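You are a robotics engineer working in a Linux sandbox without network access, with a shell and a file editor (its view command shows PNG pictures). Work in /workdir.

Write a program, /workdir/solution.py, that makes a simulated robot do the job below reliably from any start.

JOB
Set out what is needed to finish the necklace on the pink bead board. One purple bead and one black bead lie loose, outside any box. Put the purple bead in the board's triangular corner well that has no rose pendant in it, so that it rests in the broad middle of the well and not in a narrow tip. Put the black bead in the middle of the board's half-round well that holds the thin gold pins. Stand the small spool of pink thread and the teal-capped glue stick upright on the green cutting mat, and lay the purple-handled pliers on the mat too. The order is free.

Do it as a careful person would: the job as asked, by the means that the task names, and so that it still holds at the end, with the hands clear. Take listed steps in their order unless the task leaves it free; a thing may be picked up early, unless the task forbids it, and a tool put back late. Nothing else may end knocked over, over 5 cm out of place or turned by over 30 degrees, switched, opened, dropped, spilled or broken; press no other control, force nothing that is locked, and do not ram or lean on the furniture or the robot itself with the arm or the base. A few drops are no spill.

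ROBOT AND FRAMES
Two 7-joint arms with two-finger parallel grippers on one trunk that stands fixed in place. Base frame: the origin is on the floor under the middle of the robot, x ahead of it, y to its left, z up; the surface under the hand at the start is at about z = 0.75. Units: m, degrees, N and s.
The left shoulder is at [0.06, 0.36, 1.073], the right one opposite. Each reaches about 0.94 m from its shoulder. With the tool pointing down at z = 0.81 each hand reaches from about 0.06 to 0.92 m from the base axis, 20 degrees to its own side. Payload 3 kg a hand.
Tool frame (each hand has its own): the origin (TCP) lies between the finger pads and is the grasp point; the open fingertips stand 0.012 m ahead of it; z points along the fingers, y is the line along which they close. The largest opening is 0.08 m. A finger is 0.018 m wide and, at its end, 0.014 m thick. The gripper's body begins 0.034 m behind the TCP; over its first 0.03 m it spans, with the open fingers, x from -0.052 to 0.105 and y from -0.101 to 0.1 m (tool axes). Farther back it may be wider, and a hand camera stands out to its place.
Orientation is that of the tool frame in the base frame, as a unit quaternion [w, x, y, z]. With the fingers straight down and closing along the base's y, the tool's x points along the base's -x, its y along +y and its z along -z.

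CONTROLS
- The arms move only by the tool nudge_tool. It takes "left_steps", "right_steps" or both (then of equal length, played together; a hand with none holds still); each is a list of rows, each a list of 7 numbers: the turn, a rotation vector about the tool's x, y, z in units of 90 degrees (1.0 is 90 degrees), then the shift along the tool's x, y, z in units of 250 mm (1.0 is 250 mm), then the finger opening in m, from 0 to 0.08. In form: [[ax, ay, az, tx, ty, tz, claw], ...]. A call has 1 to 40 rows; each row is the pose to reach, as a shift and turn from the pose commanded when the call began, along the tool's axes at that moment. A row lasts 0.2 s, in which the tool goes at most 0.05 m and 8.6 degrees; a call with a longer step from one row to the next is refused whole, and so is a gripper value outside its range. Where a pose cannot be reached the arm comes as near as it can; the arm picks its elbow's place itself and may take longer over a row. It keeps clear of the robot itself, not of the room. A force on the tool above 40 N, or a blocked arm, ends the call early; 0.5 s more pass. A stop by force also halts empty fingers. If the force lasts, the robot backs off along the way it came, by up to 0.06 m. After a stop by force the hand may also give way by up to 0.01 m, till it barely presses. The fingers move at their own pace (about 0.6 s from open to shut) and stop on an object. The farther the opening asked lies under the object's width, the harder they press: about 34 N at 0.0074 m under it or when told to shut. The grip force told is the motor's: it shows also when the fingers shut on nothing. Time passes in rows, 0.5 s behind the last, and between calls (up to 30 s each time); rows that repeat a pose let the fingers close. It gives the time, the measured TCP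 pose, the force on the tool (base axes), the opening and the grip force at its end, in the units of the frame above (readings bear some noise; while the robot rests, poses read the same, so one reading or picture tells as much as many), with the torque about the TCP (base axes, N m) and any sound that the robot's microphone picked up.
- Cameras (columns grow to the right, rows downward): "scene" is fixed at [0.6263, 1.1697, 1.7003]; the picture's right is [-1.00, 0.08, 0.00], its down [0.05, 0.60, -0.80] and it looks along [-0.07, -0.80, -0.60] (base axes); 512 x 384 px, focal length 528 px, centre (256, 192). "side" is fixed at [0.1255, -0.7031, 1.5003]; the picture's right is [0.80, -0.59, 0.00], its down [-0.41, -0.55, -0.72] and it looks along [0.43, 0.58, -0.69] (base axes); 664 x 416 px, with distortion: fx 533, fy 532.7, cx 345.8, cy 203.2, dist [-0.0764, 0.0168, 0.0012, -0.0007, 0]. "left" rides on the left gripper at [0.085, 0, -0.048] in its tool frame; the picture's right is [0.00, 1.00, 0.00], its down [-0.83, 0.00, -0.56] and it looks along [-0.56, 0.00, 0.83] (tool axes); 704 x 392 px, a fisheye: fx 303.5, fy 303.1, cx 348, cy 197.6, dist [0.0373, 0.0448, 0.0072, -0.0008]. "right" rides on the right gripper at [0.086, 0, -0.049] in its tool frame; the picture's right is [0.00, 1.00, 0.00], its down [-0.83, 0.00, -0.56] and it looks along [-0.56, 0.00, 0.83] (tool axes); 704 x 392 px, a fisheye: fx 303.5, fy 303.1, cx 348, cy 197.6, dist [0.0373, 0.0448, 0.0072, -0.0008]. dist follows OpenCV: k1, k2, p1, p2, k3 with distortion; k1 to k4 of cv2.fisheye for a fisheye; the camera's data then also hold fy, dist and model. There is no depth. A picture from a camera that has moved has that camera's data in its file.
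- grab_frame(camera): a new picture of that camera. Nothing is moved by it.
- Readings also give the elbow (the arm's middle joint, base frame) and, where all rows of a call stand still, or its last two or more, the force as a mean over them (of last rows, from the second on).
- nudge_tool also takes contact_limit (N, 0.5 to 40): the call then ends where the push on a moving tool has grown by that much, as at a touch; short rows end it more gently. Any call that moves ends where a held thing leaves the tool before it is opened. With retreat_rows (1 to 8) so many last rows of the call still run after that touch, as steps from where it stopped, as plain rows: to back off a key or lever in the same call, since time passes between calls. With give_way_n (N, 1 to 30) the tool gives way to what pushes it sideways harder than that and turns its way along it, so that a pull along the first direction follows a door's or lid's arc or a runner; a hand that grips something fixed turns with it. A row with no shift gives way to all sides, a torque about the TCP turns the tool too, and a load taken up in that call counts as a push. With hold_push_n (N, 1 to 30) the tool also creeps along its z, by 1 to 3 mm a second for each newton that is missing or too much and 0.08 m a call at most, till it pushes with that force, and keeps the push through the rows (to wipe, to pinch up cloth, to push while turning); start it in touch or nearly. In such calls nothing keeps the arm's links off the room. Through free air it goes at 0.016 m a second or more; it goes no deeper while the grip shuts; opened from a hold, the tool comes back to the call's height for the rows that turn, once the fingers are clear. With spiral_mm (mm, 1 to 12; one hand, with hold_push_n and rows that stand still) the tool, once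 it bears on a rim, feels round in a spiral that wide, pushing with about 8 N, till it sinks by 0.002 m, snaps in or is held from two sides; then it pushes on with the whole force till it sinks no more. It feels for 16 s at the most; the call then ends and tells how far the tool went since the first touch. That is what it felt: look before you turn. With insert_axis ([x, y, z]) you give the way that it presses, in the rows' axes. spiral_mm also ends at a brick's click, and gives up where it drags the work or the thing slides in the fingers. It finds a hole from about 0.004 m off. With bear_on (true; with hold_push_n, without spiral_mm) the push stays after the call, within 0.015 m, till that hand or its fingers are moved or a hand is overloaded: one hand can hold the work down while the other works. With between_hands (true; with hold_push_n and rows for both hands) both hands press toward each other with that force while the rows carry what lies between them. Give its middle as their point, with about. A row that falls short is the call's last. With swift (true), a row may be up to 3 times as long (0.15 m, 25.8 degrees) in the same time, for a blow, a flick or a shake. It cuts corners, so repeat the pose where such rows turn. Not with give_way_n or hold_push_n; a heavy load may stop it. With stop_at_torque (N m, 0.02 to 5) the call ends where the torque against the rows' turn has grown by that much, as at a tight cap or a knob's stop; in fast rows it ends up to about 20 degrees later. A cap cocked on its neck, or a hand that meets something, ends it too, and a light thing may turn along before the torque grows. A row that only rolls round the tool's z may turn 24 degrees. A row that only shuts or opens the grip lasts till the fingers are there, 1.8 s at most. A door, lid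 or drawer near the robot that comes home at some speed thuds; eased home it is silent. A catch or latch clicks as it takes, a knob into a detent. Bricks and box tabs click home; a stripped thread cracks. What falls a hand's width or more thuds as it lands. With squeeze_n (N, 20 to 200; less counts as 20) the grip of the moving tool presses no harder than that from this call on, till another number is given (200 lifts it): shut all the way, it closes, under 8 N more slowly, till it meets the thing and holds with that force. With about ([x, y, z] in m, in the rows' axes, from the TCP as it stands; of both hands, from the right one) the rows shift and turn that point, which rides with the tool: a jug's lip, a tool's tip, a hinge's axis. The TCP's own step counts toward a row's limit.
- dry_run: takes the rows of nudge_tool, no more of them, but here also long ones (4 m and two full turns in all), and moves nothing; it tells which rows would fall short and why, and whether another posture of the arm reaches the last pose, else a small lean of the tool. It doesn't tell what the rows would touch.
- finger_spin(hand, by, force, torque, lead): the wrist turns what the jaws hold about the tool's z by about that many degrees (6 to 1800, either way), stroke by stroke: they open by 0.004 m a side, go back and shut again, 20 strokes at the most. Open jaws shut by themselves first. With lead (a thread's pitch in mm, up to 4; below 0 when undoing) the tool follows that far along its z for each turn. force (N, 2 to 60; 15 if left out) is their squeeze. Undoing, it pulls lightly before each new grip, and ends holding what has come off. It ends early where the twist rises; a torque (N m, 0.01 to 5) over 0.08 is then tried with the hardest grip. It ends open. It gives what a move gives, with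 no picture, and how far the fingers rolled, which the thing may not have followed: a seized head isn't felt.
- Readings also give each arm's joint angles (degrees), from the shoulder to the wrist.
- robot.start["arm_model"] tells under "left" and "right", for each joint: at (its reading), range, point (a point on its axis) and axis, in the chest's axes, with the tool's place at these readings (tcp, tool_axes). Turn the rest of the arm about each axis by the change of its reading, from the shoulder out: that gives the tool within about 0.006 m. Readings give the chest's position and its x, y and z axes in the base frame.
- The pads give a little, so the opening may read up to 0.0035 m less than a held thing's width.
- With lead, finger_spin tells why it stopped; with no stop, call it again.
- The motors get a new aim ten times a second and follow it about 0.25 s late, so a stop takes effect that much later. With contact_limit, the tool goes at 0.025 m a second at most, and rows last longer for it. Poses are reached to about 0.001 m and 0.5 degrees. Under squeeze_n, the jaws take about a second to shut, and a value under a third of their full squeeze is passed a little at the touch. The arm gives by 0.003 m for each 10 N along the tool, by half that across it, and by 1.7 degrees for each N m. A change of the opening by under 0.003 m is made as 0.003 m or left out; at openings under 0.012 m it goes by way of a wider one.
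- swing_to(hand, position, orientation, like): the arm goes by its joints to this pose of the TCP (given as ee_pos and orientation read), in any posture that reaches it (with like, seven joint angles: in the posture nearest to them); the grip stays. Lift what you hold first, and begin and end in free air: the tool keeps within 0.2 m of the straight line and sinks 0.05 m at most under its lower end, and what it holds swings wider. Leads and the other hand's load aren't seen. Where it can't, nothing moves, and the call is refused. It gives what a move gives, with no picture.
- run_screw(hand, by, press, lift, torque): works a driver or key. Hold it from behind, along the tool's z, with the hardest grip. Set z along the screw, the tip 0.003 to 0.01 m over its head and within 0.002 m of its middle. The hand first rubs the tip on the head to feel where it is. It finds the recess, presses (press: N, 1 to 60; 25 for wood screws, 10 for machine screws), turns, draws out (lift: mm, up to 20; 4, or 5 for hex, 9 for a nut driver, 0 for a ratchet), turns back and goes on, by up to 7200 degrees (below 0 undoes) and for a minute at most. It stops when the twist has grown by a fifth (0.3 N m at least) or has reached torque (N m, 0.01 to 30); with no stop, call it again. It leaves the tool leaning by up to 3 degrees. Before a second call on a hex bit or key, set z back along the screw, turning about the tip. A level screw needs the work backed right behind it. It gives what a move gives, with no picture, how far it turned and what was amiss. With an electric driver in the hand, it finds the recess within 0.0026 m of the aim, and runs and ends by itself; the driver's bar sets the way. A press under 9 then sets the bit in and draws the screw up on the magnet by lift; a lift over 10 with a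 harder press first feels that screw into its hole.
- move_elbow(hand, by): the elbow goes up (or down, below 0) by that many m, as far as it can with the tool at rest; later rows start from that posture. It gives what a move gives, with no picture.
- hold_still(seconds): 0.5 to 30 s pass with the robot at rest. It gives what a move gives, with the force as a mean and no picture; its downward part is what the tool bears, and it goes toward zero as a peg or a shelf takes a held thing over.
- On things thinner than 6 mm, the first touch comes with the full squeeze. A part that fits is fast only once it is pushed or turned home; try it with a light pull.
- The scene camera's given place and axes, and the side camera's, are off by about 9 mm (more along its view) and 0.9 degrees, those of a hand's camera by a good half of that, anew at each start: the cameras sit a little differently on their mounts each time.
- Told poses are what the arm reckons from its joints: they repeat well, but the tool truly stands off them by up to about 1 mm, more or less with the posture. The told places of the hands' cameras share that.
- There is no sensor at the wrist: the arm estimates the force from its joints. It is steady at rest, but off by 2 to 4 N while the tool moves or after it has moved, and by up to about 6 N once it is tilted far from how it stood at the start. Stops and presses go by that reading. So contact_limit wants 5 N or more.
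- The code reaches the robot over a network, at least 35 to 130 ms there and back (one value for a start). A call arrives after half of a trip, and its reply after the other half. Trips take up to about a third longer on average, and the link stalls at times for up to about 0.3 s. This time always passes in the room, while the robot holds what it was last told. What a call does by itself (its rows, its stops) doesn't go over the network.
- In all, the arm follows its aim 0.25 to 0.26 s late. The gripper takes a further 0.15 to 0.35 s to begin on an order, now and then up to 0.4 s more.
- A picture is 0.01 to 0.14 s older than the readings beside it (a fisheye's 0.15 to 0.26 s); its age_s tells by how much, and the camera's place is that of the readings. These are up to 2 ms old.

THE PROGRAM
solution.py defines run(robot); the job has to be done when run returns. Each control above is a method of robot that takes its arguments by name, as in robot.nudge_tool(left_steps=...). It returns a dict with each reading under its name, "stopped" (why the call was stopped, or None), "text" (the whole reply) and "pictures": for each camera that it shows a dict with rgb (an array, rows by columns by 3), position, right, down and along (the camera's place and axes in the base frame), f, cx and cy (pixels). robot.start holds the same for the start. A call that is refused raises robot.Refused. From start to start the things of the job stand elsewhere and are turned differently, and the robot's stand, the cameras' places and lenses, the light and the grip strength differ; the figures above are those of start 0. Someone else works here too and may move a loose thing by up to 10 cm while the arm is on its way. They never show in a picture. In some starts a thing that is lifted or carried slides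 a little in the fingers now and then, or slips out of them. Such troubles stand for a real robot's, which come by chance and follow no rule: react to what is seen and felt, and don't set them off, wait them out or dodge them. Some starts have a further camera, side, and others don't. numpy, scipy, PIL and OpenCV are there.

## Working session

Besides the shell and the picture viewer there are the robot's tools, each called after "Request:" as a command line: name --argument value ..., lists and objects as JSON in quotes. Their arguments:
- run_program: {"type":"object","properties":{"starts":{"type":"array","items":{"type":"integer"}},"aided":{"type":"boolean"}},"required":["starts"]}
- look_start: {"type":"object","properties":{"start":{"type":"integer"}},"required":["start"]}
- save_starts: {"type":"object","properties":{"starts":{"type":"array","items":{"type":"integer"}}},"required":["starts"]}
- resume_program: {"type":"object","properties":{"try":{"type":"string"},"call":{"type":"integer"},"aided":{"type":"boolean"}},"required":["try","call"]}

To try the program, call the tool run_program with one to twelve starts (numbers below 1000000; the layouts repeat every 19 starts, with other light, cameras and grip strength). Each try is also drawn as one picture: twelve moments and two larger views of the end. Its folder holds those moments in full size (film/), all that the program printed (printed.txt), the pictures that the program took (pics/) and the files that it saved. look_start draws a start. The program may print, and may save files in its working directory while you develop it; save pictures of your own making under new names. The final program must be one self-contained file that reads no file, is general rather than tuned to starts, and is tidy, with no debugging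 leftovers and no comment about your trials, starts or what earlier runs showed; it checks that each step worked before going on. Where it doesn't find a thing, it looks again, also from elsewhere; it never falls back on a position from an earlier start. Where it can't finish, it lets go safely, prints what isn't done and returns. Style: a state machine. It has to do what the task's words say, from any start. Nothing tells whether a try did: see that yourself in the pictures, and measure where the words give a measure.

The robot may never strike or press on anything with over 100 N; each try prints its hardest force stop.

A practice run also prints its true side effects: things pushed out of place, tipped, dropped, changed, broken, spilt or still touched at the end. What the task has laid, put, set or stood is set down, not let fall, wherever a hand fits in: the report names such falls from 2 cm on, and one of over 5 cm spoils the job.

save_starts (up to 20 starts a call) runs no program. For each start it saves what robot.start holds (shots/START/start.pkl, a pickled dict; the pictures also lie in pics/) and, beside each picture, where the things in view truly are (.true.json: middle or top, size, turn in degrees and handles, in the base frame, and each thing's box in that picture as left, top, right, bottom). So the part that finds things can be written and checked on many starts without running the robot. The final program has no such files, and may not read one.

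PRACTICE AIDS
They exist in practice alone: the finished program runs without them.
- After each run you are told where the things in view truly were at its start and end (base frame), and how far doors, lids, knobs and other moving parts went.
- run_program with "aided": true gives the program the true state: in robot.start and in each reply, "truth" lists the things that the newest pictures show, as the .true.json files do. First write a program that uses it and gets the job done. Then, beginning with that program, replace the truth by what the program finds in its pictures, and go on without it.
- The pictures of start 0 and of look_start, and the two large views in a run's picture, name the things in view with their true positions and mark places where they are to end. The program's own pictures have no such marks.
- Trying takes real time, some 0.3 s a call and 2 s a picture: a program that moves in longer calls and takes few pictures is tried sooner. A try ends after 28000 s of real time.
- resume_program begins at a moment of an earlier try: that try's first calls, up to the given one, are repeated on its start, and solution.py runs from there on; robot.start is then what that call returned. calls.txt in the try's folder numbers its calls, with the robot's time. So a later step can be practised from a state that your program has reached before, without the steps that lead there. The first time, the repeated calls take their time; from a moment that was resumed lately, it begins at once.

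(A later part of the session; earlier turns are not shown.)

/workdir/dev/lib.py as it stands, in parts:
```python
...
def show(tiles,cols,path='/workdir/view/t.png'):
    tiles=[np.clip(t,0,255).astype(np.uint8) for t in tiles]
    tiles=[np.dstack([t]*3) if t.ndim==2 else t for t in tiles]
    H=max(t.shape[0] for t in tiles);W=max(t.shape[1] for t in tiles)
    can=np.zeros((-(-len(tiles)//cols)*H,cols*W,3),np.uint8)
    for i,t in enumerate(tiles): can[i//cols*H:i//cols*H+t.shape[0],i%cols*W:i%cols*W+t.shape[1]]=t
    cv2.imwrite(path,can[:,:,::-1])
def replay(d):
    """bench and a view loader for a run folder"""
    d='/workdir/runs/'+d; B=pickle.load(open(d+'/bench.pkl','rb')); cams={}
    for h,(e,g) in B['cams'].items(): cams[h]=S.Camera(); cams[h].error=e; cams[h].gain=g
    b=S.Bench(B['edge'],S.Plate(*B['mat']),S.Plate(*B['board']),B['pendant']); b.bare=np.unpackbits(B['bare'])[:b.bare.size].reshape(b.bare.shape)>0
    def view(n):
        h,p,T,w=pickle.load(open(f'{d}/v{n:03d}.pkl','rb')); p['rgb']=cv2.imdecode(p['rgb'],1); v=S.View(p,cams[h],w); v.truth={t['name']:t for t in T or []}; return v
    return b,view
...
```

```bash
cd /workdir; cat src/80_plan.py src/90_job.py
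```

```text
# ---------------------------------------------------------------- planning

YAWS = np.arange(-240, 241, 15)
BEAD_LEANS = (0, -7, 7, -14, 14, -21, -28)
BEAD_SHIFTS = (0, -0.0025, 0.0025, -0.005, 0.005)
TIP_GAP = 0.0004                # under the fingertips at a grasp
WELL_GAP = 0.0015               # under the fingertips when a bead is let go
CARRY_GAP = 0.035


@dataclass
class Plan:
    arm: Arm
    pick: np.ndarray
    put: np.ndarray
    level: float                # of the TCP while it carries
    opening: float
    goal: Sighting
    cost: float

    @property
    def stations(self):
        return [at_level(self.pick, self.level), at_level(self.put, self.level), self.put]


def cheapest(costs, count):
    return [index for index in np.argsort(costs)[:count] if np.isfinite(costs[index])]


def crowding(relief, poses, fingers):
    """A cost for poses at which the hand comes near other things; infinite if too near."""
    fingers, hand = carried(poses, fingers), carried(poses, HAND)
    cost = np.zeros(len(poses))
    for margin, weight in ((0.002, np.inf), (0.004, 3), (0.008, 2), (0.014, 1), (0.024, 0.5)):
        gap = -relief.rise(hand, margin + 0.004)
        cost[(relief.rise(fingers, margin) > 0) | (gap < 0.003 + margin / 2)] += weight
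    return cost


def picks(thing, arm, relief, shallow):
    """The best ways for an arm to take a thing, as (cost, pose, opening).

    With `shallow`, a bead may be pinched by the very tips, as over the edge of the mat.
    """
    seen, form = thing.seen, thing.seen.form
    yaws, leans, shifts = YAWS, (0,), (0,)
    if form is BEAD:
        leans, shifts = BEAD_LEANS, BEAD_SHIFTS
    elif form.fallen_lean:
        yaws, leans = seen.yaw + 180 + np.arange(-360, 361, 360 if form is GLUE_FALLEN else 180), (12,)
    elif not form.round:
        yaws = seen.yaw + np.arange(-360, 361, 180)
    found = []
    for rank, opening in enumerate(form.openings):
        poses = np.array([np.r_[seen.grip + np.r_[turn2(yaw) @ [shift, 0], 0], yaw, lean]
                          for yaw, lean, shift in itertools.product(yaws, leans, shifts)])
        fingers = finger_points(form.width[1], opening)
        cost = arm.strain(poses) + 1.5 * rank + np.abs(poses[:, 4]) / 10
        poses[:, 2] += np.clip(relief.rise(carried(poses, fingers), 0.002) + TIP_GAP, 0, 0.005)
        if form is BEAD:
            centre = np.einsum("ni,nij->nj", seen.world([0, 0, BEAD_RADIUS]) - poses[:, :3], tool_axes(poses))
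            depth = FINGERTIP - centre[:, 2]
            cost += 1500 * (BEAD_RADIUS - depth) + 400 * np.abs(centre[:, 0])
            cost[(depth < (0.0004 if shallow else 0.002)) | (np.abs(centre[:, 0]) > 0.006)] = np.inf
        else:
            cost += 1000 * (poses[:, 2] - seen.grip[2])
        for missed in thing.missed:
            cost += 2.0 * (np.abs(wrap(poses[:, 3] - missed[3], 180)) < 20)
        cost += crowding(relief, poses, fingers)
        found += [(cost[index], poses[index], opening) for index in cheapest(cost, 2)]
    return sorted(found, key=lambda option: option[0])[:3]


def spots(form, surface, relief, bench, keep_clear, arms):
    """Free places for a thing on the mat or the table that the arms reach, as (cost, sighting)."""
    grid = bench.grid
    free = (np.abs(relief.widened[0] - surface) < 1e-4) & (grid.points[..., 0] > bench.edge + 0.05)
    room = ndimage.distance_transform_edt(free) * grid.cell
    costs = np.where(room > 0.004, 8 * ramp(room, 0.022, 0.004), np.inf)
    costs += 12 * np.abs(grid.points[..., 0] - (bench.edge + 0.18))
    for point in keep_clear:
        costs += 6 * ramp(np.linalg.norm(grid.points - point[:2], axis=-1), 0.09 + 1.3 * form.height, 0)

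    places = at_height(grid.points[::5, ::5][room[::5, ::5] > 0.01], surface)
    above = np.c_[places + [0, 0, form.grip[1]], np.zeros((len(places), 2))]
    places = places[np.all([np.isfinite(arm.strain(above)) for arm in arms], axis=0)]
    foot = form.body[form.body[:, 2] == 0, :2]
    found = []
    for yaw in (0,) if form.round else range(-180, 180, 15):
        cost = costs[grid.index(places[:, None, :2] + foot @ turn2(yaw).T)].max(1)
        found += [(cost[index], Sighting(form, places[index], yaw))
                  for index in cheapest(cost, 80 if form.round else 8)]
    return found


def puts(thing, arm, pick, opening, goals, relief):
    """The best ways to set a thing down that was taken at a pose, as (cost, pose, goal)."""
    seen, form = thing.seen, thing.seen.form
    held = (seen.body - pick[:3]) @ tool_axes(pick)
    middle = (seen.world([[0, 0, form.height / 2]]) - pick[:3]) @ tool_axes(pick)
    leans = BEAD_LEANS + (21, 28) if form is BEAD else (form.fallen_lean or pick[4],)
    options = [(cost, goal, yaw, lean) for cost, goal in goals for lean in leans
               for yaw in (YAWS if goal.form.round
                           else pick[3] + goal.yaw - seen.yaw + np.array([-360, 0, 360]))]
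    if not options:
        return []
    places = np.array([goal.place for _, goal, _, _ in options])
    poses = np.array([[0, 0, 0, yaw, lean] for _, _, yaw, lean in options], float)
    poses[:, :3] = places - np.c_[carried(poses, middle)[:, 0, :2], carried(poses, held)[..., 2].min(1)]

    cost = np.array([option[0] for option in options]) + arm.strain(poses)
    cost += np.abs(poses[:, 3] - pick[3]) / 150 + 3 * np.linalg.norm(poses[:, :2] - pick[:2], axis=1)
    kept = np.array(cheapest(cost, 600), int)
    if not len(kept):
        return []
    poses, cost = poses[kept], cost[kept]
    fingers = finger_points(form.width[0], form.openings[1] if form is BEAD else opening)
    if form is BEAD:
        fall = np.maximum(relief.rise(carried(poses, fingers), 0.002) + WELL_GAP, 0)
        poses[:, 2] += fall
        cost += np.where(fall < 0.018, 400 * fall, np.inf) + np.abs(poses[:, 4]) / 20
    cost += crowding(relief, poses, fingers)
    return [(cost[index], poses[index], options[kept[index]][1]) for index in cheapest(cost, 3)]


def carry_level(seen, pick, put, relief):
    """The lowest height of the TCP at which the hand and its load pass over everything."""
    held = (seen.body - pick[:3]) @ tool_axes(pick)
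    path = path_through([at_level(pick, 0), at_level(pick, 0), at_level(put, 0)], 0.01, 4)
    points = np.concatenate([held, HAND, finger_points(0, seen.form.width[1])])
    return max(relief.rise(carried(path, points), 0.012).max() + CARRY_GAP, put[2] + 0.005)


def plans(thing, others, arms, bench, relay):
    """Ways to bring a thing to its place, or else to a spot that all arms reach; the best first."""
    relief = bench.relief(others)
    keep_clear = [bench.well("pins"), bench.well("corner")] + [other.grip for other in others]
    form, found = thing.forms[0], []
    for arm in arms:
        options = picks(thing, arm, relief, shallow=relay)
        if not options:
            continue
        if relay:
            goals = spots(form, TABLE, relief, bench, keep_clear, arms)
        elif thing.well:
            goals = [(0.0, Sighting(form, bench.well(thing.well)))]
        else:
            goals = spots(form, MAT, relief, bench, keep_clear, [arm])
        for pick_cost, pick, opening in options:
            for put_cost, put, goal in puts(thing, arm, pick, opening, goals, relief):
                level = carry_level(thing.seen, pick, put, relief)
                cost = pick_cost + put_cost + 100 * (level - pick[2]) + 3 * distance(arm.pose, pick)
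                found.append(Plan(arm, pick, put, level, opening, goal, cost))
    return sorted(found, key=lambda plan: plan.cost)


# ---------------------------------------------------------------- the job

MAX_TRIES = 9
TRIES_IN_A_ROW = 3
WELL_TOLERANCE = {"corner": (0.010, 0.010), "pins": (0.013, 0.026)}


class State(Enum):
    SURVEY = auto()
    CHART = auto()
    CHOOSE = auto()
    FIND = auto()
    PLAN = auto()
    APPROACH = auto()
    GRASP = auto()
    CARRY = auto()
    SET_DOWN = auto()
    PUT_BACK = auto()
    CHECK = auto()
    REVIEW = auto()
    FINISH = auto()
    END = auto()


class Job:
    """The state machine. Each state is a method that returns the next state."""

    def __init__(self, robot):
        self.arms = [Arm(robot, "right"), Arm(robot, "left")]
        self.things = [
            Thing("glue stick", (GLUE_UPRIGHT, GLUE_FALLEN)),
            Thing("pliers", (PLIERS,)),
            Thing("spool of thread", (SPOOL_UPRIGHT, SPOOL_FALLEN)),
            Thing("purple bead", (BEAD,), "purple", "corner"),
            Thing("black bead", (BEAD,), "black", "pins"),
        ]
        self.sweeps_left = list(SWEEPS)
        self.views = {arm: [] for arm in self.arms}
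        self.sighted = []                   # the arms whose cameras are calibrated
        self.bench = self.thing = self.course = self.doubted = None
        self.holding = self.reviewed = False

    def run(self):
        state = State.SURVEY
        while state is not State.END:
            try:
                state = getattr(self, state.name.lower())()
            except Exception as error:
                print(f"Stopped in {state.name}: {error!r}")
                for thing in self.things:
                    thing.tries = MAX_TRIES
                self.reviewed = True
                state = (State.END if state is State.FINISH else
                         State.PUT_BACK if self.holding and state is not State.PUT_BACK else State.FINISH)
        for thing in self.things:
            if not thing.done:
                print(f"Not done: the {thing.name} is not in its place.")

    # -- looking

    def use(self, arm):
        """Get the other arm out of this one's way."""
        for other in self.arms:
            if other is not arm:
                other.rest()
        return arm

    def views_from(self, arm, poses):
        views = []
        for pose in poses:
            self.use(arm).travel(pose)
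            views.append(arm.look())
        return views

    def sweep(self, arm, poses):
        return self.views_from(arm, np.array(poses) * arm.mirror)

    def look_at(self, point):
        """Two views of a point from different sides, by the arm that gets there more easily."""
        def effort(arm):
            strain = min(arm.strain(arm.viewpoint(point, 0)), 100)
            return strain + distance(arm.pose, point)

        arm = min(self.sighted, key=effort)
        poses = [arm.viewpoint(point, swing) for swing in (-30, 30)]
        return self.views_from(arm, sorted(poses, key=lambda pose: abs(pose[3] - arm.pose[3])))

    def others(self, thing):
        return [other.seen for other in self.things if other is not thing and other.seen]

    def spot(self, thing, views, near=None, radius=None):
        """Where the views show a thing; parts of the other things and of the board don't count."""
        taken = [other.body[:, :2] for other in self.others(thing)]

        def allowed(sighting):
            if any(cdist([sighting.place[:2]], foot).min() < 0.006 for foot in taken):
                return False
            if self.bench.board.depth(sighting.place) < 0:
                return True
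            return thing.dropped or distance(sighting.place, self.bench.well(thing.well)) < 0.03

        return best_sighting(thing, views, self.bench, near, radius, allowed)

    def inspect(self, thing, place):
        """Look for a thing round a place, and then straight at it; tell whether it was found."""
        for _ in range(3):
            views = self.look_at(at_height(place, TABLE + thing.forms[0].height / 2))
            if distance(place, self.bench.board.middle) < BOARD_HALF.max():
                self.bench.board = fit_board(views, self.bench.board, 0.01) or self.bench.board
            seen = self.spot(thing, views, place, 0.2)
            if not seen:
                return False
            if distance(seen.place, place) < 0.04:
                thing.seen = seen
                self.bench.chart(views, [seen])
                return True
            place = seen.place
        return False

    def locate(self, thing):
        """Look for a thing where it was last, and then all over the table."""
        if thing.seen and self.inspect(thing, thing.seen.place):
            return True
        for poses in reversed(SWEEPS):
            views = [view for arm in self.sighted for view in self.sweep(arm, poses)]
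            self.bench.chart(views, [])
            seen = self.spot(thing, views)
            if seen and self.inspect(thing, seen.place):
                return True
        thing.seen = None
        return False

    def in_place(self, thing):
        seen, board = thing.seen, self.bench.board
        if thing.well:
            offset = board.local(seen.place) - board.local(self.bench.well(thing.well))
            return bool((np.abs(offset) < WELL_TOLERANCE[thing.well]).all())
        return (seen.form is thing.forms[0] and self.bench.mat.depth(seen.body).min() > 0.002
                and board.depth(seen.body).max() < 0)

    # -- states

    def survey(self):
        """Look over the table with each hand, and calibrate its camera on what it sees."""
        if not self.sweeps_left:
            print("The mat and the board could not be made out.")
            return State.FINISH
        poses = self.sweeps_left.pop(0)
        self.sighted = []
        for arm, views in self.views.items():
            views += self.sweep(arm, poses)
            arm.camera.balance(views)
            if arm.camera.calibrate(views):
                self.sighted.append(arm)
        enough = len(self.arms) if self.sweeps_left else 1
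        return State.CHART if len(self.sighted) >= enough else State.SURVEY

    def chart(self):
        """Make out the mat, the board with its wells, the things and the free room."""
        views = [view for arm in self.sighted for view in self.views[arm]]
        mat, board = find_mat(views), largest_plate(views, "board", WELL_FLOOR)
        if not (mat and board):
            return State.SURVEY
        close = self.look_at(at_height(board.middle - [0.06, 0], BOARD))
        views += close
        board = find_board(views)
        pendant = board and (pendant_side(close, board) or pendant_side(views, board))
        if not pendant:
            return State.SURVEY
        self.bench = Bench(find_table_edge(views, mat), mat, board, pendant)
        for thing in self.things:
            thing.seen = self.spot(thing, views)
        self.bench.chart(views, self.others(None))
        self.views.clear()
        return State.CHOOSE

    def choose(self):
        """Take the next thing in order; one that keeps failing waits for the others."""
        pending = [thing for thing in self.things if not thing.done and thing.tries < MAX_TRIES]
        if not pending:
            return State.FINISH if self.reviewed else State.REVIEW
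        self.thing = min(pending, key=lambda thing: thing.tries // TRIES_IN_A_ROW)
        self.thing.tries += 1
        return State.FIND

    def postpone(self):
        self.thing.tries += -self.thing.tries % TRIES_IN_A_ROW
        return State.CHOOSE

    def find(self):
        if not self.locate(self.thing):
            return self.postpone()
        self.thing.done = self.in_place(self.thing)
        return State.CHOOSE if self.thing.done else State.PLAN

    def plan(self):
        """Choose the arm, the grasp and the place; relay the thing if no arm can do it all."""
        for relay in (False, True):
            for plan in plans(self.thing, self.others(self.thing), self.sighted, self.bench, relay)[:12]:
                if self.use(plan.arm).can_follow(plan.arm.route(plan.pick) + plan.stations):
                    self.course = plan
                    return State.APPROACH
        return self.postpone()

    def approach(self):
        """Hover over the thing and make sure that it is still there."""
        seen, arm = self.thing.seen, self.course.arm
        hover = at_level(self.course.pick, seen.body[:, 2].max() + FINGERTIP + 0.05)
        if not arm.travel(np.r_[hover[:4], -15]):
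            return State.CHOOSE
        view = arm.look()
        slack = 0.004 if seen.form.round else 0.007
        there = any(again.form is seen.form and distance(again.grip, seen.grip) < slack
                    and abs(wrap(again.yaw - seen.yaw, 180)) < 6
                    for again in sightings(self.thing, view, self.bench, seen.place, 0.02))
        found_there_anew = self.doubted is not None and distance(self.doubted, seen.place) < 0.002
        self.doubted = None if there else seen.place
        if not (there or found_there_anew):
            return State.CHOOSE
        arm.opening = self.course.opening
        return State.GRASP if arm.move(hover, settle=3) else State.CHOOSE

    def grasp(self):
        """Go down round the thing, feeling for the table if it is a bead, and close the fingers."""
        form, arm, pick = self.thing.seen.form, self.course.arm, self.course.pick
        arm.lower(pick[2], 0.004 if form is BEAD else 0)
        if arm.position[2] < pick[2] + 0.002:
            self.reviewed = False
            arm.grip(0, squeeze_n=form.squeeze)
            self.holding = form.width[0] < arm.width < form.width[1]
            if self.holding:
                return State.CARRY
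            arm.grip(self.course.opening)
        self.thing.missed.append(pick)
        return State.CHOOSE

    def still_held(self):
        """Feel whether the thing is in the fingers; if not, note where to look for it."""
        arm = self.course.arm
        if arm.reading["stopped"]:
            arm.grip(0)
        self.holding = arm.width > 0.002
        if not self.holding:
            self.thing.seen.place = at_height(arm.position, TABLE)
            self.thing.dropped = True
        return self.holding

    def carry(self):
        """Lift the thing just clear of everything and take it over its place."""
        arm = self.course.arm
        for station, speed in zip(self.course.stations, (0.05, 0.12)):
            arrived = arm.move(station, speed=speed) and arm.is_at(station)
            if not self.still_held():
                return State.CHOOSE
            if not arrived:
                return State.PUT_BACK
        return State.SET_DOWN

    def release(self, z):
        """Lower the thing until it is borne, or a bead until it is at its height, and let go."""
        arm, bead = self.course.arm, self.thing.seen.form is BEAD
        for _ in range(3):
            before = arm.position[2]
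            touched = arm.lower(z, 0 if bead else 0.008)
            if not self.still_held():
                return False
            if not touched or arm.position[2] < z + 0.002 or before - arm.position[2] < 0.002:
                break
        if touched and bead:
            arm.move(at_level(arm.pose, arm.pose[2] + WELL_GAP))
        arm.grip(BEAD.openings[1] if bead else self.course.opening)
        self.holding = False
        return True

    def set_down(self):
        if not self.release(self.course.put[2]):
            return State.CHOOSE
        self.thing.seen = self.course.goal
        return State.CHECK

    def put_back(self):
        """Return the thing to where it was taken from."""
        arm, pick = self.course.arm, self.course.pick
        arm.move(at_level(arm.pose, self.course.level), at_level(pick, self.course.level), speed=0.08)
        if self.still_held():
            self.release(pick[2])
        return State.CHOOSE

    def check(self):
        self.thing.done = self.locate(self.thing) and self.in_place(self.thing)
        return State.CHOOSE

    def review(self):
        """Look at everything once more; what is no longer in its place is done again."""
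        for thing in reversed(self.things):
            if thing.done:
                thing.done = self.locate(thing) and self.in_place(thing)
        self.reviewed = True
        return State.CHOOSE

    def finish(self):
        for arm in self.arms:
            arm.rest()
        return State.END


def run(robot):
    Job(robot).run()
```

```bash
cd /workdir; cat dev/debug_tail.py dev/lib.py dev/brief.py dev/build.py
```

```text
# ======== practice-only instrumentation
import pickle as _pk, time as _time, traceback as _tb
_N = {"glue stick": "glue stick", "pliers": "pliers", "spool of thread": "thread spool", "purple bead": "8 mm purple pearl bead", "black bead": "8 mm black pearl bead"}
_log = open("log.txt", "w", buffering=1)
def _p(*a): print(*a, file=_log)
_r = lambda a, n=4: np.round(np.asarray(a, float), n).tolist()
class _Spy:
    def __init__(s, robot):
        s.robot, s.start, s.Refused, s.truth, s.n, s.job, s.pics = robot, robot.start, robot.Refused, {}, 0, None, 0
    def __getattr__(s, name):
        def call(**kw):
            r = getattr(s.robot, name)(**kw); s.n += 1
            for t in r.get("truth") or []:
                old = s.truth.get(t["name"]); s.truth[t["name"]] = t
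                if t["name"] in _N.values() and old and (np.abs(np.subtract(old["centre"], t["centre"])).max() > .0015 or abs(old["tilt"] - t["tilt"]) > 3 and "bead" not in t["name"]):
                    _p("      truth", t["name"], t["centre"], "yaw", t["yaw"], "tilt", t["tilt"])
            if name == "nudge_tool":
                h = "left" if "left_steps" in kw else "right"
                _p(f"   #{s.n} t={r['clock']} {h[0]} n={len(kw[h + '_steps'])}", r[h + "_ee_pos"], "w", r[h + "_grip_width"], "F", r[h + "_ft_force"], "guard" if "contact_limit" in kw else "", r["stopped"] or "", {k: v for k, v in r.items() if "sound" in k or "short" in k} or "")
                j = s.job
                if j.holding and j.course.arm.name == h and _N[j.thing.name] in s.truth:
                    t = s.truth[_N[j.thing.name]]; A = Rotation.from_quat(np.roll(r[h + "_orientation"], -1)).as_matrix()
                    fresh = any(x["name"] == t["name"] for x in r.get("truth") or [])
                    rel = (np.array(t["centre"]) - r[h + "_ee_pos"]) @ A * 1000
                    if fresh: _p("      inhand", j.thing.name, _r(rel, 1), "tilt", t["tilt"])
            elif name == "grab_frame":
                s.pics += 1; _p(f"   #{s.n} picture {s.pics}", kw["camera"])
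                pic = dict(r["pictures"][kw["camera"]]); pic["rgb"] = cv2.imencode(".png", np.asarray(pic["rgb"]))[1]
                _pk.dump((kw["camera"], pic, r.get("truth"), [a.width for a in s.job.arms if a.name == kw["camera"]][0]), open(f"v{s.pics:03d}.pkl", "wb"))
            elif any("short" in k for k in r): _p("   dry", r["text"][:300])
            return r
        return call
def _wrap_state(name):
    f = getattr(Job, name)
    def g(self):
        t0 = _time.process_time(); _p(name.upper(), self.thing.name if self.thing else "")
        try: out = f(self)
        except Exception: _p(_tb.format_exc()); raise
        if name == "plan" and out is State.APPROACH:
            c = self.course; _p("  plan", c.arm.name, "pick", _r(c.pick), "put", _r(c.put), "level", _r(c.level), "open", c.opening, "goal", _r(c.goal.place), c.goal.yaw, "cost", _r(c.cost, 1))
        if name == "chart" and self.bench:
            b = self.bench; _p("  bench", _r(b.edge), _r(b.mat.middle), _r(b.mat.half), _r(b.board.middle), _r(b.board.yaw, 1), b.pendant, [_r(a.camera.error) for a in self.arms])
            _pk.dump(dict(cams={a.name: (a.camera.error, a.camera.gain) for a in self.arms}, edge=b.edge, mat=(b.mat.middle, b.mat.yaw, b.mat.half), board=(b.board.middle, b.board.yaw, b.board.half), pendant=b.pendant, bare=np.packbits(b.bare)), open("bench.pkl", "wb"))
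        if name == "finish": print("tries", [t.tries for t in self.things], "calls", _spy.n, "pictures", _spy.pics, "clock", max(a.reading["clock"] for a in self.arms))
        _p("  ->", out.name, "cpu %.1f" % (_time.process_time() - t0)); return out
    setattr(Job, name, g)
for _s in State:
    if _s is not State.END: _wrap_state(_s.name.lower())
_carry = Job.carry
def _carry2(self):
    self.course.arm.look(); out = _carry(self)
    if out is State.SET_DOWN: self.course.arm.look()
    return out
Job.carry = _carry2
_spot = Job.spot
def _spot2(self, thing, views, near=None, radius=None):
    s = _spot(self, thing, views, near, radius); t = _spy.truth.get(_N[thing.name]); e = ""
    if s and t:
        c = np.array(t["centre"][:2]) + (turn2(t["yaw"]) @ [-.035, .007] if thing.name == "pliers" else 0); e = f"err {_r((s.place[:2] - c) * 1000, 1)}"
    _p("  spot", thing.name, len(views), "views:", s and (thing.forms.index(s.form), _r(s.place), _r(s.yaw, 1), _r(s.score, 2)), e); return s
Job.spot = _spot2
def run(robot):
    global _spy
    _spy = _Spy(robot); _spy.job = Job(_spy); _spy.job.run()
import glob,pickle,os,sys,types,json
import numpy as np, cv2
def source(): return ''.join(open(f).read() for f in sorted(glob.glob('/workdir/src/*.py')))
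def load():
    open('/tmp/sol_dev.py','w').write(source()); sys.path.insert(0,'/tmp')
    import importlib, sol_dev; return sol_dev
S=load()
def survey(s,cal=True):
    d=f'/workdir/runs/005_start{s}'; cams={h:S.Camera() for h in('left','right')}; V={}
    for f in sorted(glob.glob(d+'/*.pkl')):
        n=os.path.basename(f)[:-4]
        if n in('truth','cal'): continue
        r=pickle.load(open(f,'rb')); (h,p),=r['pictures'].items()
        V[n]=S.View(p,cams[h],.08); V[n].truth={t['name']:t for t in r['truth']}
    for h in cams: cams[h].balance([V[f'c{h}{i}'] for i in range(6)])
    if cal:
        c=pickle.load(open(d+'/cal.pkl','rb'))
        for h in cams: cams[h].error=c[h]
    return V,cams,pickle.load(open(d+'/truth.pkl','rb'))
def show(tiles,cols,path='/workdir/view/t.png'):
    tiles=[np.clip(t,0,255).astype(np.uint8) for t in tiles]
    tiles=[np.dstack([t]*3) if t.ndim==2 else t for t in tiles]
    H=max(t.shape[0] for t in tiles);W=max(t.shape[1] for t in tiles)
    can=np.zeros((-(-len(tiles)//cols)*H,cols*W,3),np.uint8)
    for i,t in enumerate(tiles): can[i//cols*H:i//cols*H+t.shape[0],i%cols*W:i%cols*W+t.shape[1]]=t
    cv2.imwrite(path,can[:,:,::-1])
def replay(d):
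    """bench and a view loader for a run folder"""
    d='/workdir/runs/'+d; B=pickle.load(open(d+'/bench.pkl','rb')); cams={}
    for h,(e,g) in B['cams'].items(): cams[h]=S.Camera(); cams[h].error=e; cams[h].gain=g
    b=S.Bench(B['edge'],S.Plate(*B['mat']),S.Plate(*B['board']),B['pendant']); b.bare=np.unpackbits(B['bare'])[:b.bare.size].reshape(b.bare.shape)>0
    def view(n):
        h,p,T,w=pickle.load(open(f'{d}/v{n:03d}.pkl','rb')); p['rgb']=cv2.imdecode(p['rgb'],1); v=S.View(p,cams[h],w); v.truth={t['name']:t for t in T or []}; return v
    return b,view
def pics_of(d,state):
    """picture numbers for each visit of a state"""
    out=[];on=False
    for l in open(f'/workdir/runs/{d}/log.txt'):
        if l[0]!=' ':
            on=l.startswith(state)
            if on: out.append([])
        elif on and ' picture ' in l: out[-1].append(int(l.split()[2]))
    return out
def things():
    return {'g':S.Thing('g',(S.GLUE_UPRIGHT,S.GLUE_FALLEN)),'s':S.Thing('s',(S.SPOOL_UPRIGHT,S.SPOOL_FALLEN)),'p':S.Thing('p',(S.PLIERS,)),'pb':S.Thing('pb',(S.BEAD,),'purple','corner'),'bb':S.Thing('bb',(S.BEAD,),'black','pins')}
def crop(v,p,r=60,k=3,name='rgb'):
    c=v.pixels(np.array(p,float)); im=v.layer(name); im=im if name=='rgb' else im*255
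    M=np.array([[k,0,k*(r-c[0])],[0,k,k*(r-c[1])]]); return cv2.warpAffine(im.astype(np.float32),M,(2*r*k,2*r*k),flags=cv2.INTER_CUBIC)
import sys,glob,re
for d in sorted(glob.glob(f'/workdir/runs/{sys.argv[1]}_start*'),key=lambda d:int(d.split('start')[-1])):
    print('==',d.split('/')[-1],open(d+'/printed.txt').read().strip().replace('\n',' | '))
    L=open(d+'/log.txt').read().splitlines(); state='';rel=None;prev=None
    exp={'SURVEY':'CHART','CHART':'CHOOSE','FIND':'PLAN','PLAN':'APPROACH','APPROACH':'GRASP','GRASP':'CARRY','CARRY':'SET_DOWN','SET_DOWN':'CHECK','CHECK':'CHOOSE','REVIEW':'CHOOSE','FINISH':'END'}
    for i,l in enumerate(L):
        if l[0]!=' ':
            state=l; 
            if l.startswith('GRASP'): rel=None
            if 'Error' in l or l.startswith('PUT_BACK'): print('  ',l)
        elif l.startswith('  ->'):
            s=state.split()[0]
            if s in exp and l.split()[1]!=exp[s]: print(f'   L{i}',state,l.strip())
        elif 'inhand' in l:
            v=eval(re.search(r'\[.*\]',l).group())
            if rel and max(abs(a-b) for a,b in zip(v,rel[0]))>2.2 and not ('bead' in l and state.startswith('SET') and 'guard' not in L[i-1]): print(f'   L{i}',state,'slide',rel[0],rel[1],'->',v,l.split()[-1])
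            rel=(v,l.split()[-1])
        elif 'truth' in l and state.split()[0] not in('GRASP','CARRY','SET_DOWN','PUT_BACK'): print(f'   L{i}',state,l.strip())
        elif 'stopped' in l and 'as much as was asked' not in l or 'sound' in l: print(f'   L{i}',state,l.strip()[:260])
        elif l.startswith('  spot') and (' None' in l or 'err' in l and max(map(abs,eval(l.split('err')[1])))>3.5): print(f'   L{i}',state,l.strip())
        elif l.startswith('   dry'): print(f'   L{i}',l.strip()[:150])
import glob,sys
s=''.join(open(f).read() for f in sorted(glob.glob('/workdir/src/*.py')))
if 'final' not in sys.argv: s+=open('/workdir/dev/debug_tail.py').read()
compile(s,'solution.py','exec'); open('/workdir/solution.py','w').write(s); print(len(s.splitlines()),'lines')
```

```bash
cd /workdir; sed -n 40,100p runs/007_start3/log.txt | cut -c1-220; echo ------; sed -n 48,90p runs/007_start4/log.txt | cut -c1-220
```

```text
  -> CHOOSE cpu 8.0
CHOOSE 
  -> FIND cpu 0.0
FIND glue stick
   #31 t=65.9 l n=9 [0.4999, 0.2564, 0.9703] w 0.08 F [0.2, 0.5, -2.1]   
   #32 picture 15 left
   #33 t=68.9 l n=12 [0.4972, 0.2437, 0.9706] w 0.08 F [-1.4, 0.0, 0.4]   
   #34 picture 16 left
  spot glue stick 2 views: (0, [0.509, 0.2493, 0.75], 0.0, 0.99) err [-1.0, -0.7]
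  -> PLAN cpu 0.5
PLAN glue stick
  plan left pick [0.509, 0.2493, 0.818, -15.0, 0.0] put [0.63, 0.27, 0.821, -15.0, 0.0] level 0.856 open 0.06 goal [0.63, 0.27, 0.753] 0 cost 6.0
  -> APPROACH cpu 0.4
APPROACH glue stick
   #36 t=72.2 l n=8 [0.5085, 0.2487, 0.9092] w 0.08 F [-0.1, -0.3, 1.0]   
   #37 picture 17 left
   #38 t=74.2 l n=6 [0.5085, 0.249, 0.9095] w 0.06 F [-0.8, -0.2, -0.7]   
  -> GRASP cpu 0.2
GRASP glue stick
   #39 t=78.2 l n=3 [0.5087, 0.2488, 0.8253] w 0.06 F [0.1, 0.5, -0.4] guard  
   #40 t=79.9 l n=5 [0.5086, 0.2491, 0.8181] w 0.06 F [-0.2, 0.2, -0.3] guard  
   #41 t=83.3 l n=5 [0.5087, 0.2491, 0.8182] w 0.0245 F [-0.2, 0.4, -0.5]   
  -> CARRY cpu 0.0
   #42 picture 18 left
CARRY glue stick
      truth glue stick [0.508, 0.245, 0.791] yaw -92.0 tilt 5
   #43 t=85.7 l n=6 [0.5084, 0.2493, 0.8558] w 0.0239 F [-1.1, -0.4, -0.6]   
      inhand glue stick [-1.0, -4.4, 64.8] tilt 5
      truth glue stick [0.611, 0.272, 0.795] yaw -91.0 tilt 22
   #44 t=87.9 l n=8 [0.6299, 0.2694, 0.8556] w 0.0239 F [0.0, 0.8, -1.0]   
      inhand glue stick [19.1, -2.6, 60.5] tilt 22
  -> SET_DOWN cpu 0.0
   #45 picture 19 left
SET_DOWN glue stick
   #46 t=89.1 l n=1 [0.6303, 0.2695, 0.855] w 0.0239 F [-0.7, 0.7, -2.0] guard stopped in row 1 (left hand): the force on the tool changed by as much as was asked; the commanded pose now lies on the row's line, as far al
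      inhand glue stick [20.7, -2.1, 59.9] tilt 24
   #47 t=90.8 l n=5 [0.6296, 0.2699, 0.8548] w 0.0239 F [-0.2, 0.6, -1.2]   
      inhand glue stick [20.9, -2.6, 59.7] tilt 24
      truth glue stick [0.635, 0.303, 0.766] yaw 85.0 tilt 90
   #48 t=92.7 l n=5 [0.6295, 0.2698, 0.8548] w 0.06 F [0.3, 0.5, -0.9]   
      inhand glue stick [3.4, 33.6, 88.7] tilt 90
  -> CHECK cpu 0.0
CHECK glue stick
   #49 t=93.9 l n=3 [0.6294, 0.2697, 0.9199] w 0.06 F [0.7, 0.2, -2.1]   
   #50 t=96.1 l n=8 [0.6192, 0.2786, 0.9703] w 0.08 F [-0.2, 0.5, -0.4]   
   #51 picture 20 left
   #52 t=99.2 l n=12 [0.6171, 0.2658, 0.9702] w 0.08 F [0.0, 0.0, -0.1]   
   #53 picture 21 left
  spot glue stick 2 views: (1, [0.6434, 0.2987, 0.753], -3.2, 0.88) err [8.4, -4.3]
  -> CHOOSE cpu 0.5
CHOOSE glue stick
  -> FIND cpu 0.0
FIND glue stick
   #54 t=101.1 l n=4 [0.6306, 0.294, 0.9702] w 0.08 F [-0.4, -0.9, -0.8]   
   #55 picture 22 left
   #56 t=104.2 l n=12 [0.6323, 0.3068, 0.9708] w 0.08 F [0.7, 0.0, -0.5]   
   #57 picture 23 left
  spot glue stick 2 views: (1, [0.6429, 0.3009, 0.753], -5.3, 0.91) err [7.9, -2.1]
  -> PLAN cpu 0.6
PLAN glue stick
  -> CHOOSE cpu 0.2
------
  spot glue stick 2 views: (0, [0.5586, 0.3003, 0.75], 0.0, 0.93) err [-1.4, 0.3]
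  -> PLAN cpu 0.5
PLAN glue stick
  plan left pick [0.5586, 0.3003, 0.818, 0.0, 0.0] put [0.68, 0.33, 0.821, 0.0, 0.0] level 0.856 open 0.06 goal [0.68, 0.33, 0.753] 0 cost 6.0
  -> APPROACH cpu 0.3
APPROACH glue stick
   #36 t=71.4 l n=7 [0.5581, 0.2996, 0.9093] w 0.08 F [-0.7, 0.5, 1.6]   
   #37 picture 17 left
   #38 t=73.5 l n=6 [0.5588, 0.2997, 0.9095] w 0.0601 F [0.0, 1.1, 0.0]   
  -> GRASP cpu 0.2
GRASP glue stick
   #39 t=77.5 l n=3 [0.5585, 0.3002, 0.825] w 0.0601 F [0.5, 1.0, 1.6] guard  
   #40 t=79.2 l n=5 [0.5593, 0.3, 0.8173] w 0.0601 F [-0.6, 1.8, 0.5] guard  
   #41 t=82.6 l n=5 [0.5591, 0.2998, 0.818] w 0.025 F [-0.2, 1.1, 1.2]   
  -> CARRY cpu 0.0
   #42 picture 18 left
CARRY glue stick
      truth glue stick [0.559, 0.299, 0.795] yaw -90.0 tilt 0
   #43 t=85.0 l n=6 [0.559, 0.2997, 0.8556] w 0.0244 F [0.4, 0.8, -0.4]   
      inhand glue stick [-0.2, -0.6, 60.6] tilt 0
      truth glue stick [0.656, 0.327, 0.795] yaw -87.0 tilt 25
   #44 t=87.3 l n=8 [0.6802, 0.3297, 0.8561] w 0.0239 F [-0.6, 1.9, 1.5]   
      inhand glue stick [24.1, -2.5, 61.2] tilt 25
  -> SET_DOWN cpu 0.0
   #45 picture 19 left
SET_DOWN glue stick
   #46 t=88.6 l n=1 [0.6808, 0.33, 0.8548] w 0.0239 F [-1.1, 1.2, 1.0] guard stopped in row 1 (left hand): the force on the tool changed by as much as was asked; the commanded pose now lies on the row's line, as far alon
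      inhand glue stick [25.9, -2.8, 59.8] tilt 27
   #47 t=90.2 l n=5 [0.6804, 0.329, 0.8548] w 0.0239 F [-0.9, 1.8, 1.2]   
      inhand glue stick [25.5, -2.8, 59.8] tilt 27
      truth glue stick [0.682, 0.327, 0.765] yaw -84.0 tilt 90
   #48 t=92.2 l n=5 [0.6803, 0.329, 0.8548] w 0.0601 F [-1.0, 1.7, 1.3]   
      inhand glue stick [-1.5, -1.8, 89.8] tilt 90
  -> CHECK cpu 0.0
CHECK glue stick
   #49 t=93.5 l n=3 [0.6798, 0.3293, 0.9207] w 0.0601 F [-0.7, 1.6, 0.1]   
   #50 t=95.7 l n=8 [0.668, 0.3239, 0.9699] w 0.08 F [-0.6, 1.5, 1.2]   
   #51 picture 20 left
   #52 t=98.8 l n=12 [0.6687, 0.3364, 0.9701] w 0.08 F [-0.7, 1.1, 0.3]   
   #53 picture 21 left
  spot glue stick 2 views: (1, [0.6912, 0.3284, 0.753], 3.3, 0.82) err [9.2, 1.4]
  -> CHOOSE cpu 0.5
CHOOSE glue stick
```

```bash
cd /workdir; grep -H inhand runs/007_start*/log.txt | grep -v bead | sed 's/runs.007_//; s/.log.txt: *inhand//' | awk '{printf "%s | ", $0} NR%3==0{print ""}' | cut -c1-250 | head -50
cd dev; python - <<'E'
from lib import *
t=[]
for d in ('007_start4','007_start3','007_start2'):
    b,v=replay(d)
    t+=[v(18).rgb[100:,150:550],v(19).rgb[100:,150:550]]
show(t,2)
E
```

```text
start0 glue stick [-1.8, -0.7, 27.1] tilt 0 | start0 glue stick [-0.9, 0.0, 27.8] tilt 0 | start0 glue stick [-1.1, -0.6, 27.3] tilt 0 | 
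start0 glue stick [-1.7, -0.8, 27.0] tilt 0 | start0 glue stick [-1.7, -0.8, 27.0] tilt 0 | start0 glue stick [-1.7, -0.8, 28.0] tilt 0 | 
start0 pliers [-0.8, 7.0, 6.5] tilt 1 | start0 pliers [-1.3, 7.3, 6.2] tilt 1 | start0 pliers [-1.6, 7.9, 6.8] tilt 1 | 
start0 pliers [-2.0, 7.4, 6.3] tilt 1 | start0 pliers [-2.0, 7.4, 6.0] tilt 1 | start0 pliers [-2.0, 7.4, 6.0] tilt 1 | 
start0 spool of thread [0.4, 0.2, 4.3] tilt 0 | start0 spool of thread [-0.2, 0.3, 4.2] tilt 0 | start0 spool of thread [0.4, -0.1, 5.1] tilt 0 | 
start0 spool of thread [-0.0, -0.2, 4.3] tilt 0 | start0 spool of thread [0.1, -0.2, 4.3] tilt 0 | start0 spool of thread [0.2, -0.1, 5.2] tilt 0 | 
start2 glue stick [-3.3, 0.6, 27.2] tilt 1 | start2 glue stick [-3.1, 0.2, 26.9] tilt 1 | start2 glue stick [-3.2, 0.4, 27.3] tilt 1 | 
start2 glue stick [-3.4, 0.2, 26.8] tilt 1 | start2 glue stick [-3.3, 0.3, 26.8] tilt 1 | start2 glue stick [-3.3, 0.3, 27.8] tilt 0 | 
start2 pliers [6.3, -8.2, 6.8] tilt 1 | start2 pliers [5.9, -7.7, 7.3] tilt 1 | start2 pliers [5.8, -7.0, 7.6] tilt 1 | 
start2 pliers [5.9, -7.2, 6.8] tilt 1 | start2 pliers [5.9, -7.2, 6.8] tilt 1 | start2 pliers [5.8, -7.2, 6.8] tilt 1 | 
start2 spool of thread [-1.3, 0.7, 4.2] tilt 0 | start2 spool of thread [-1.7, 0.7, 4.3] tilt 0 | start2 spool of thread [-1.1, -0.0, 4.7] tilt 0 | 
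start2 spool of thread [-1.1, 0.1, 3.8] tilt 0 | start2 spool of thread [-1.0, 0.2, 3.8] tilt 0 | start2 spool of thread [-1.0, 0.2, 4.7] tilt 0 | 
start3 glue stick [-1.0, -4.4, 64.8] tilt 5 | start3 glue stick [19.1, -2.6, 60.5] tilt 22 | start3 glue stick [20.7, -2.1, 59.9] tilt 24 | 
start3 glue stick [20.9, -2.6, 59.7] tilt 24 | start3 glue stick [3.4, 33.6, 88.7] tilt 90 | start3 pliers [2.3, -8.3, 6.9] tilt 1 | 
start3 pliers [3.4, -7.9, 7.9] tilt 3 | start3 pliers [3.8, -8.0, 7.9] tilt 3 | start3 pliers [4.0, -8.0, 8.1] tilt 2 | 
start3 pliers [4.1, -8.1, 8.4] tilt 2 | start3 pliers [4.1, -8.0, 8.3] tilt 1 | start3 spool of thread [0.5, -0.3, 8.4] tilt 0 | 
start3 spool of thread [1.3, -0.1, 8.1] tilt 0 | start3 spool of thread [0.9, -0.6, 8.5] tilt 0 | start3 spool of thread [1.2, -0.6, 8.3] tilt 0 | 
start3 spool of thread [1.3, -0.6, 8.3] tilt 0 | start3 spool of thread [1.4, -0.6, 8.2] tilt 0 | start3 spool of thread [0.8, 0.1, 8.2] tilt 0 | 
start3 spool of thread [1.5, -0.6, 9.3] tilt 0 | start4 glue stick [-0.2, -0.6, 60.6] tilt 0 | start4 glue stick [24.1, -2.5, 61.2] tilt 25 | 
start4 glue stick [25.9, -2.8, 59.8] tilt 27 | start4 glue stick [25.5, -2.8, 59.8] tilt 27 | start4 glue stick [-1.5, -1.8, 89.8] tilt 90 | 
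start4 pliers [-2.5, 7.5, 7.2] tilt 1 | start4 pliers [-5.0, 7.2, 8.2] tilt 4 | start4 pliers [-5.0, 7.4, 8.3] tilt 4 | 
start4 pliers [-5.3, 7.4, 8.3] tilt 1 | start4 pliers [-5.2, 7.2, 8.4] tilt 1 | start4 pliers [-5.1, 7.3, 8.3] tilt 1 | 
start4 spool of thread [1.3, 0.6, 4.2] tilt 0 | start4 spool of thread [0.4, 0.0, 4.9] tilt 0 | start4 spool of thread [0.8, 0.1, 4.7] tilt 0 | 
start4 spool of thread [1.3, 0.2, 4.0] tilt 0 | start4 spool of thread [1.3, 0.2, 4.0] tilt 0 | start4 spool of thread [0.6, 0.7, 5.1] tilt 0 | 
start5 glue stick [-1.1, -0.4, 28.3] tilt 1 | start5 glue stick [-0.5, -0.1, 27.7] tilt 1 | start5 glue stick [-0.7, -0.4, 27.9] tilt 1 | 
start5 glue stick [-0.7, -0.0, 27.4] tilt 1 | start5 glue stick [-0.7, -0.0, 27.4] tilt 1 | start5 glue stick [-0.7, -1.0, 28.3] tilt 0 | 
start5 pliers [3.7, -7.6, 7.2] tilt 1 | start5 pliers [3.9, -7.6, 7.0] tilt 1 | start5 pliers [3.9, -7.0, 6.6] tilt 1 | 
start5 pliers [3.8, -7.7, 6.6] tilt 1 | start5 pliers [3.9, -7.6, 6.9] tilt 1 | start5 pliers [3.9, -7.6, 6.8] tilt 1 | 
start5 spool of thread [0.3, 0.2, 4.4] tilt 0 | start5 spool of thread [-0.2, 0.7, 4.9] tilt 0 | start5 spool of thread [-0.7, 0.0, 4.1] tilt 0 | 
start5 spool of thread [-0.0, 0.6, 3.9] tilt 0 | start5 spool of thread [-0.5, -0.2, 3.9] tilt 0 | start5 spool of thread [0.0, 0.7, 4.9] tilt 0 | 
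start6 glue stick [0.6, 0.4, 27.5] tilt 0 | start6 glue stick [1.2, 0.6, 27.7] tilt 0 | start6 glue stick [0.6, 0.1, 27.2] tilt 0 | 
start6 glue stick [1.2, 0.1, 26.7] tilt 0 | start6 glue stick [1.2, 0.2, 26.7] tilt 0 | start6 glue stick [1.2, 0.1, 27.7] tilt 0 | 
start6 pliers [4.8, -7.2, 7.4] tilt 1 | start6 pliers [4.5, -8.1, 7.9] tilt 1 | start6 pliers [4.7, -7.4, 7.7] tilt 1 | 
start6 pliers [3.8, -7.6, 7.1] tilt 1 | start6 pliers [3.8, -7.6, 7.1] tilt 1 | start6 pliers [3.8, -7.6, 7.1] tilt 1 | 
start6 spool of thread [2.1, 0.3, 4.0] tilt 0 | start6 spool of thread [1.4, -0.3, 4.3] tilt 0 | start6 spool of thread [1.6, -0.5, 4.2] tilt 0 | 
start6 spool of thread [1.3, 0.1, 3.5] tilt 0 | start6 spool of thread [1.4, 0.2, 3.5] tilt 0 | start6 spool of thread [2.2, -0.3, 4.5] tilt 0 | 
start7 glue stick [-2.1, -0.2, 28.1] tilt 0 | start7 glue stick [-2.1, -1.0, 27.9] tilt 0 | start7 glue stick [-2.7, -1.0, 28.2] tilt 0 | 
start7 glue stick [-2.2, -0.9, 27.2] tilt 0 | start7 glue stick [-2.2, -0.9, 27.2] tilt 0 | start7 glue stick [-1.9, 0.0, 28.2] tilt 0 | 
start7 pliers [-4.0, 7.8, 6.8] tilt 1 | start7 pliers [-3.9, 7.1, 7.1] tilt 1 | start7 pliers [-3.2, 7.5, 7.2] tilt 1 | 
start7 pliers [-3.4, 7.9, 6.9] tilt 1 | start7 pliers [-3.3, 7.7, 6.8] tilt 1 | start7 pliers [-3.2, 7.8, 6.7] tilt 1 | 
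start7 spool of thread [-1.2, 0.1, 4.6] tilt 0 | start7 spool of thread [-1.0, -0.6, 4.1] tilt 0 | start7 spool of thread [-0.8, 0.2, 4.0] tilt 0 | 
start7 spool of thread [-0.8, -0.4, 5.1] tilt 0 | start7 spool of thread [-0.8, -0.3, 5.1] tilt 0 | start7 spool of thread [-1.1, 0.3, 5.1] tilt 0 | 
start8 glue stick [-2.5, 0.3, 27.8] tilt 0 | start8 glue stick [-2.1, -0.2, 27.8] tilt 0 | start8 glue stick [-2.2, 0.4, 27.5] tilt 0 | 
start8 glue stick [-1.9, -0.6, 27.4] tilt 0 | start8 glue stick [-1.9, -0.6, 27.4] tilt 0 | start8 glue stick [-1.6, -0.4, 28.2] tilt 0 | 
start8 spool of thread [-1.9, 0.1, 5.2] tilt 0 | start8 spool of thread [-2.3, 0.0, 5.3] tilt 0 | start8 spool of thread [-2.0, -0.1, 4.7] tilt 0 | 
start8 spool of thread [-2.0, -0.3, 5.3] tilt 0 | start8 spool of thread [-2.1, -0.4, 4.3] tilt 0 | start8 spool of thread [-2.1, -0.4, 5.3] tilt 0 | 
```

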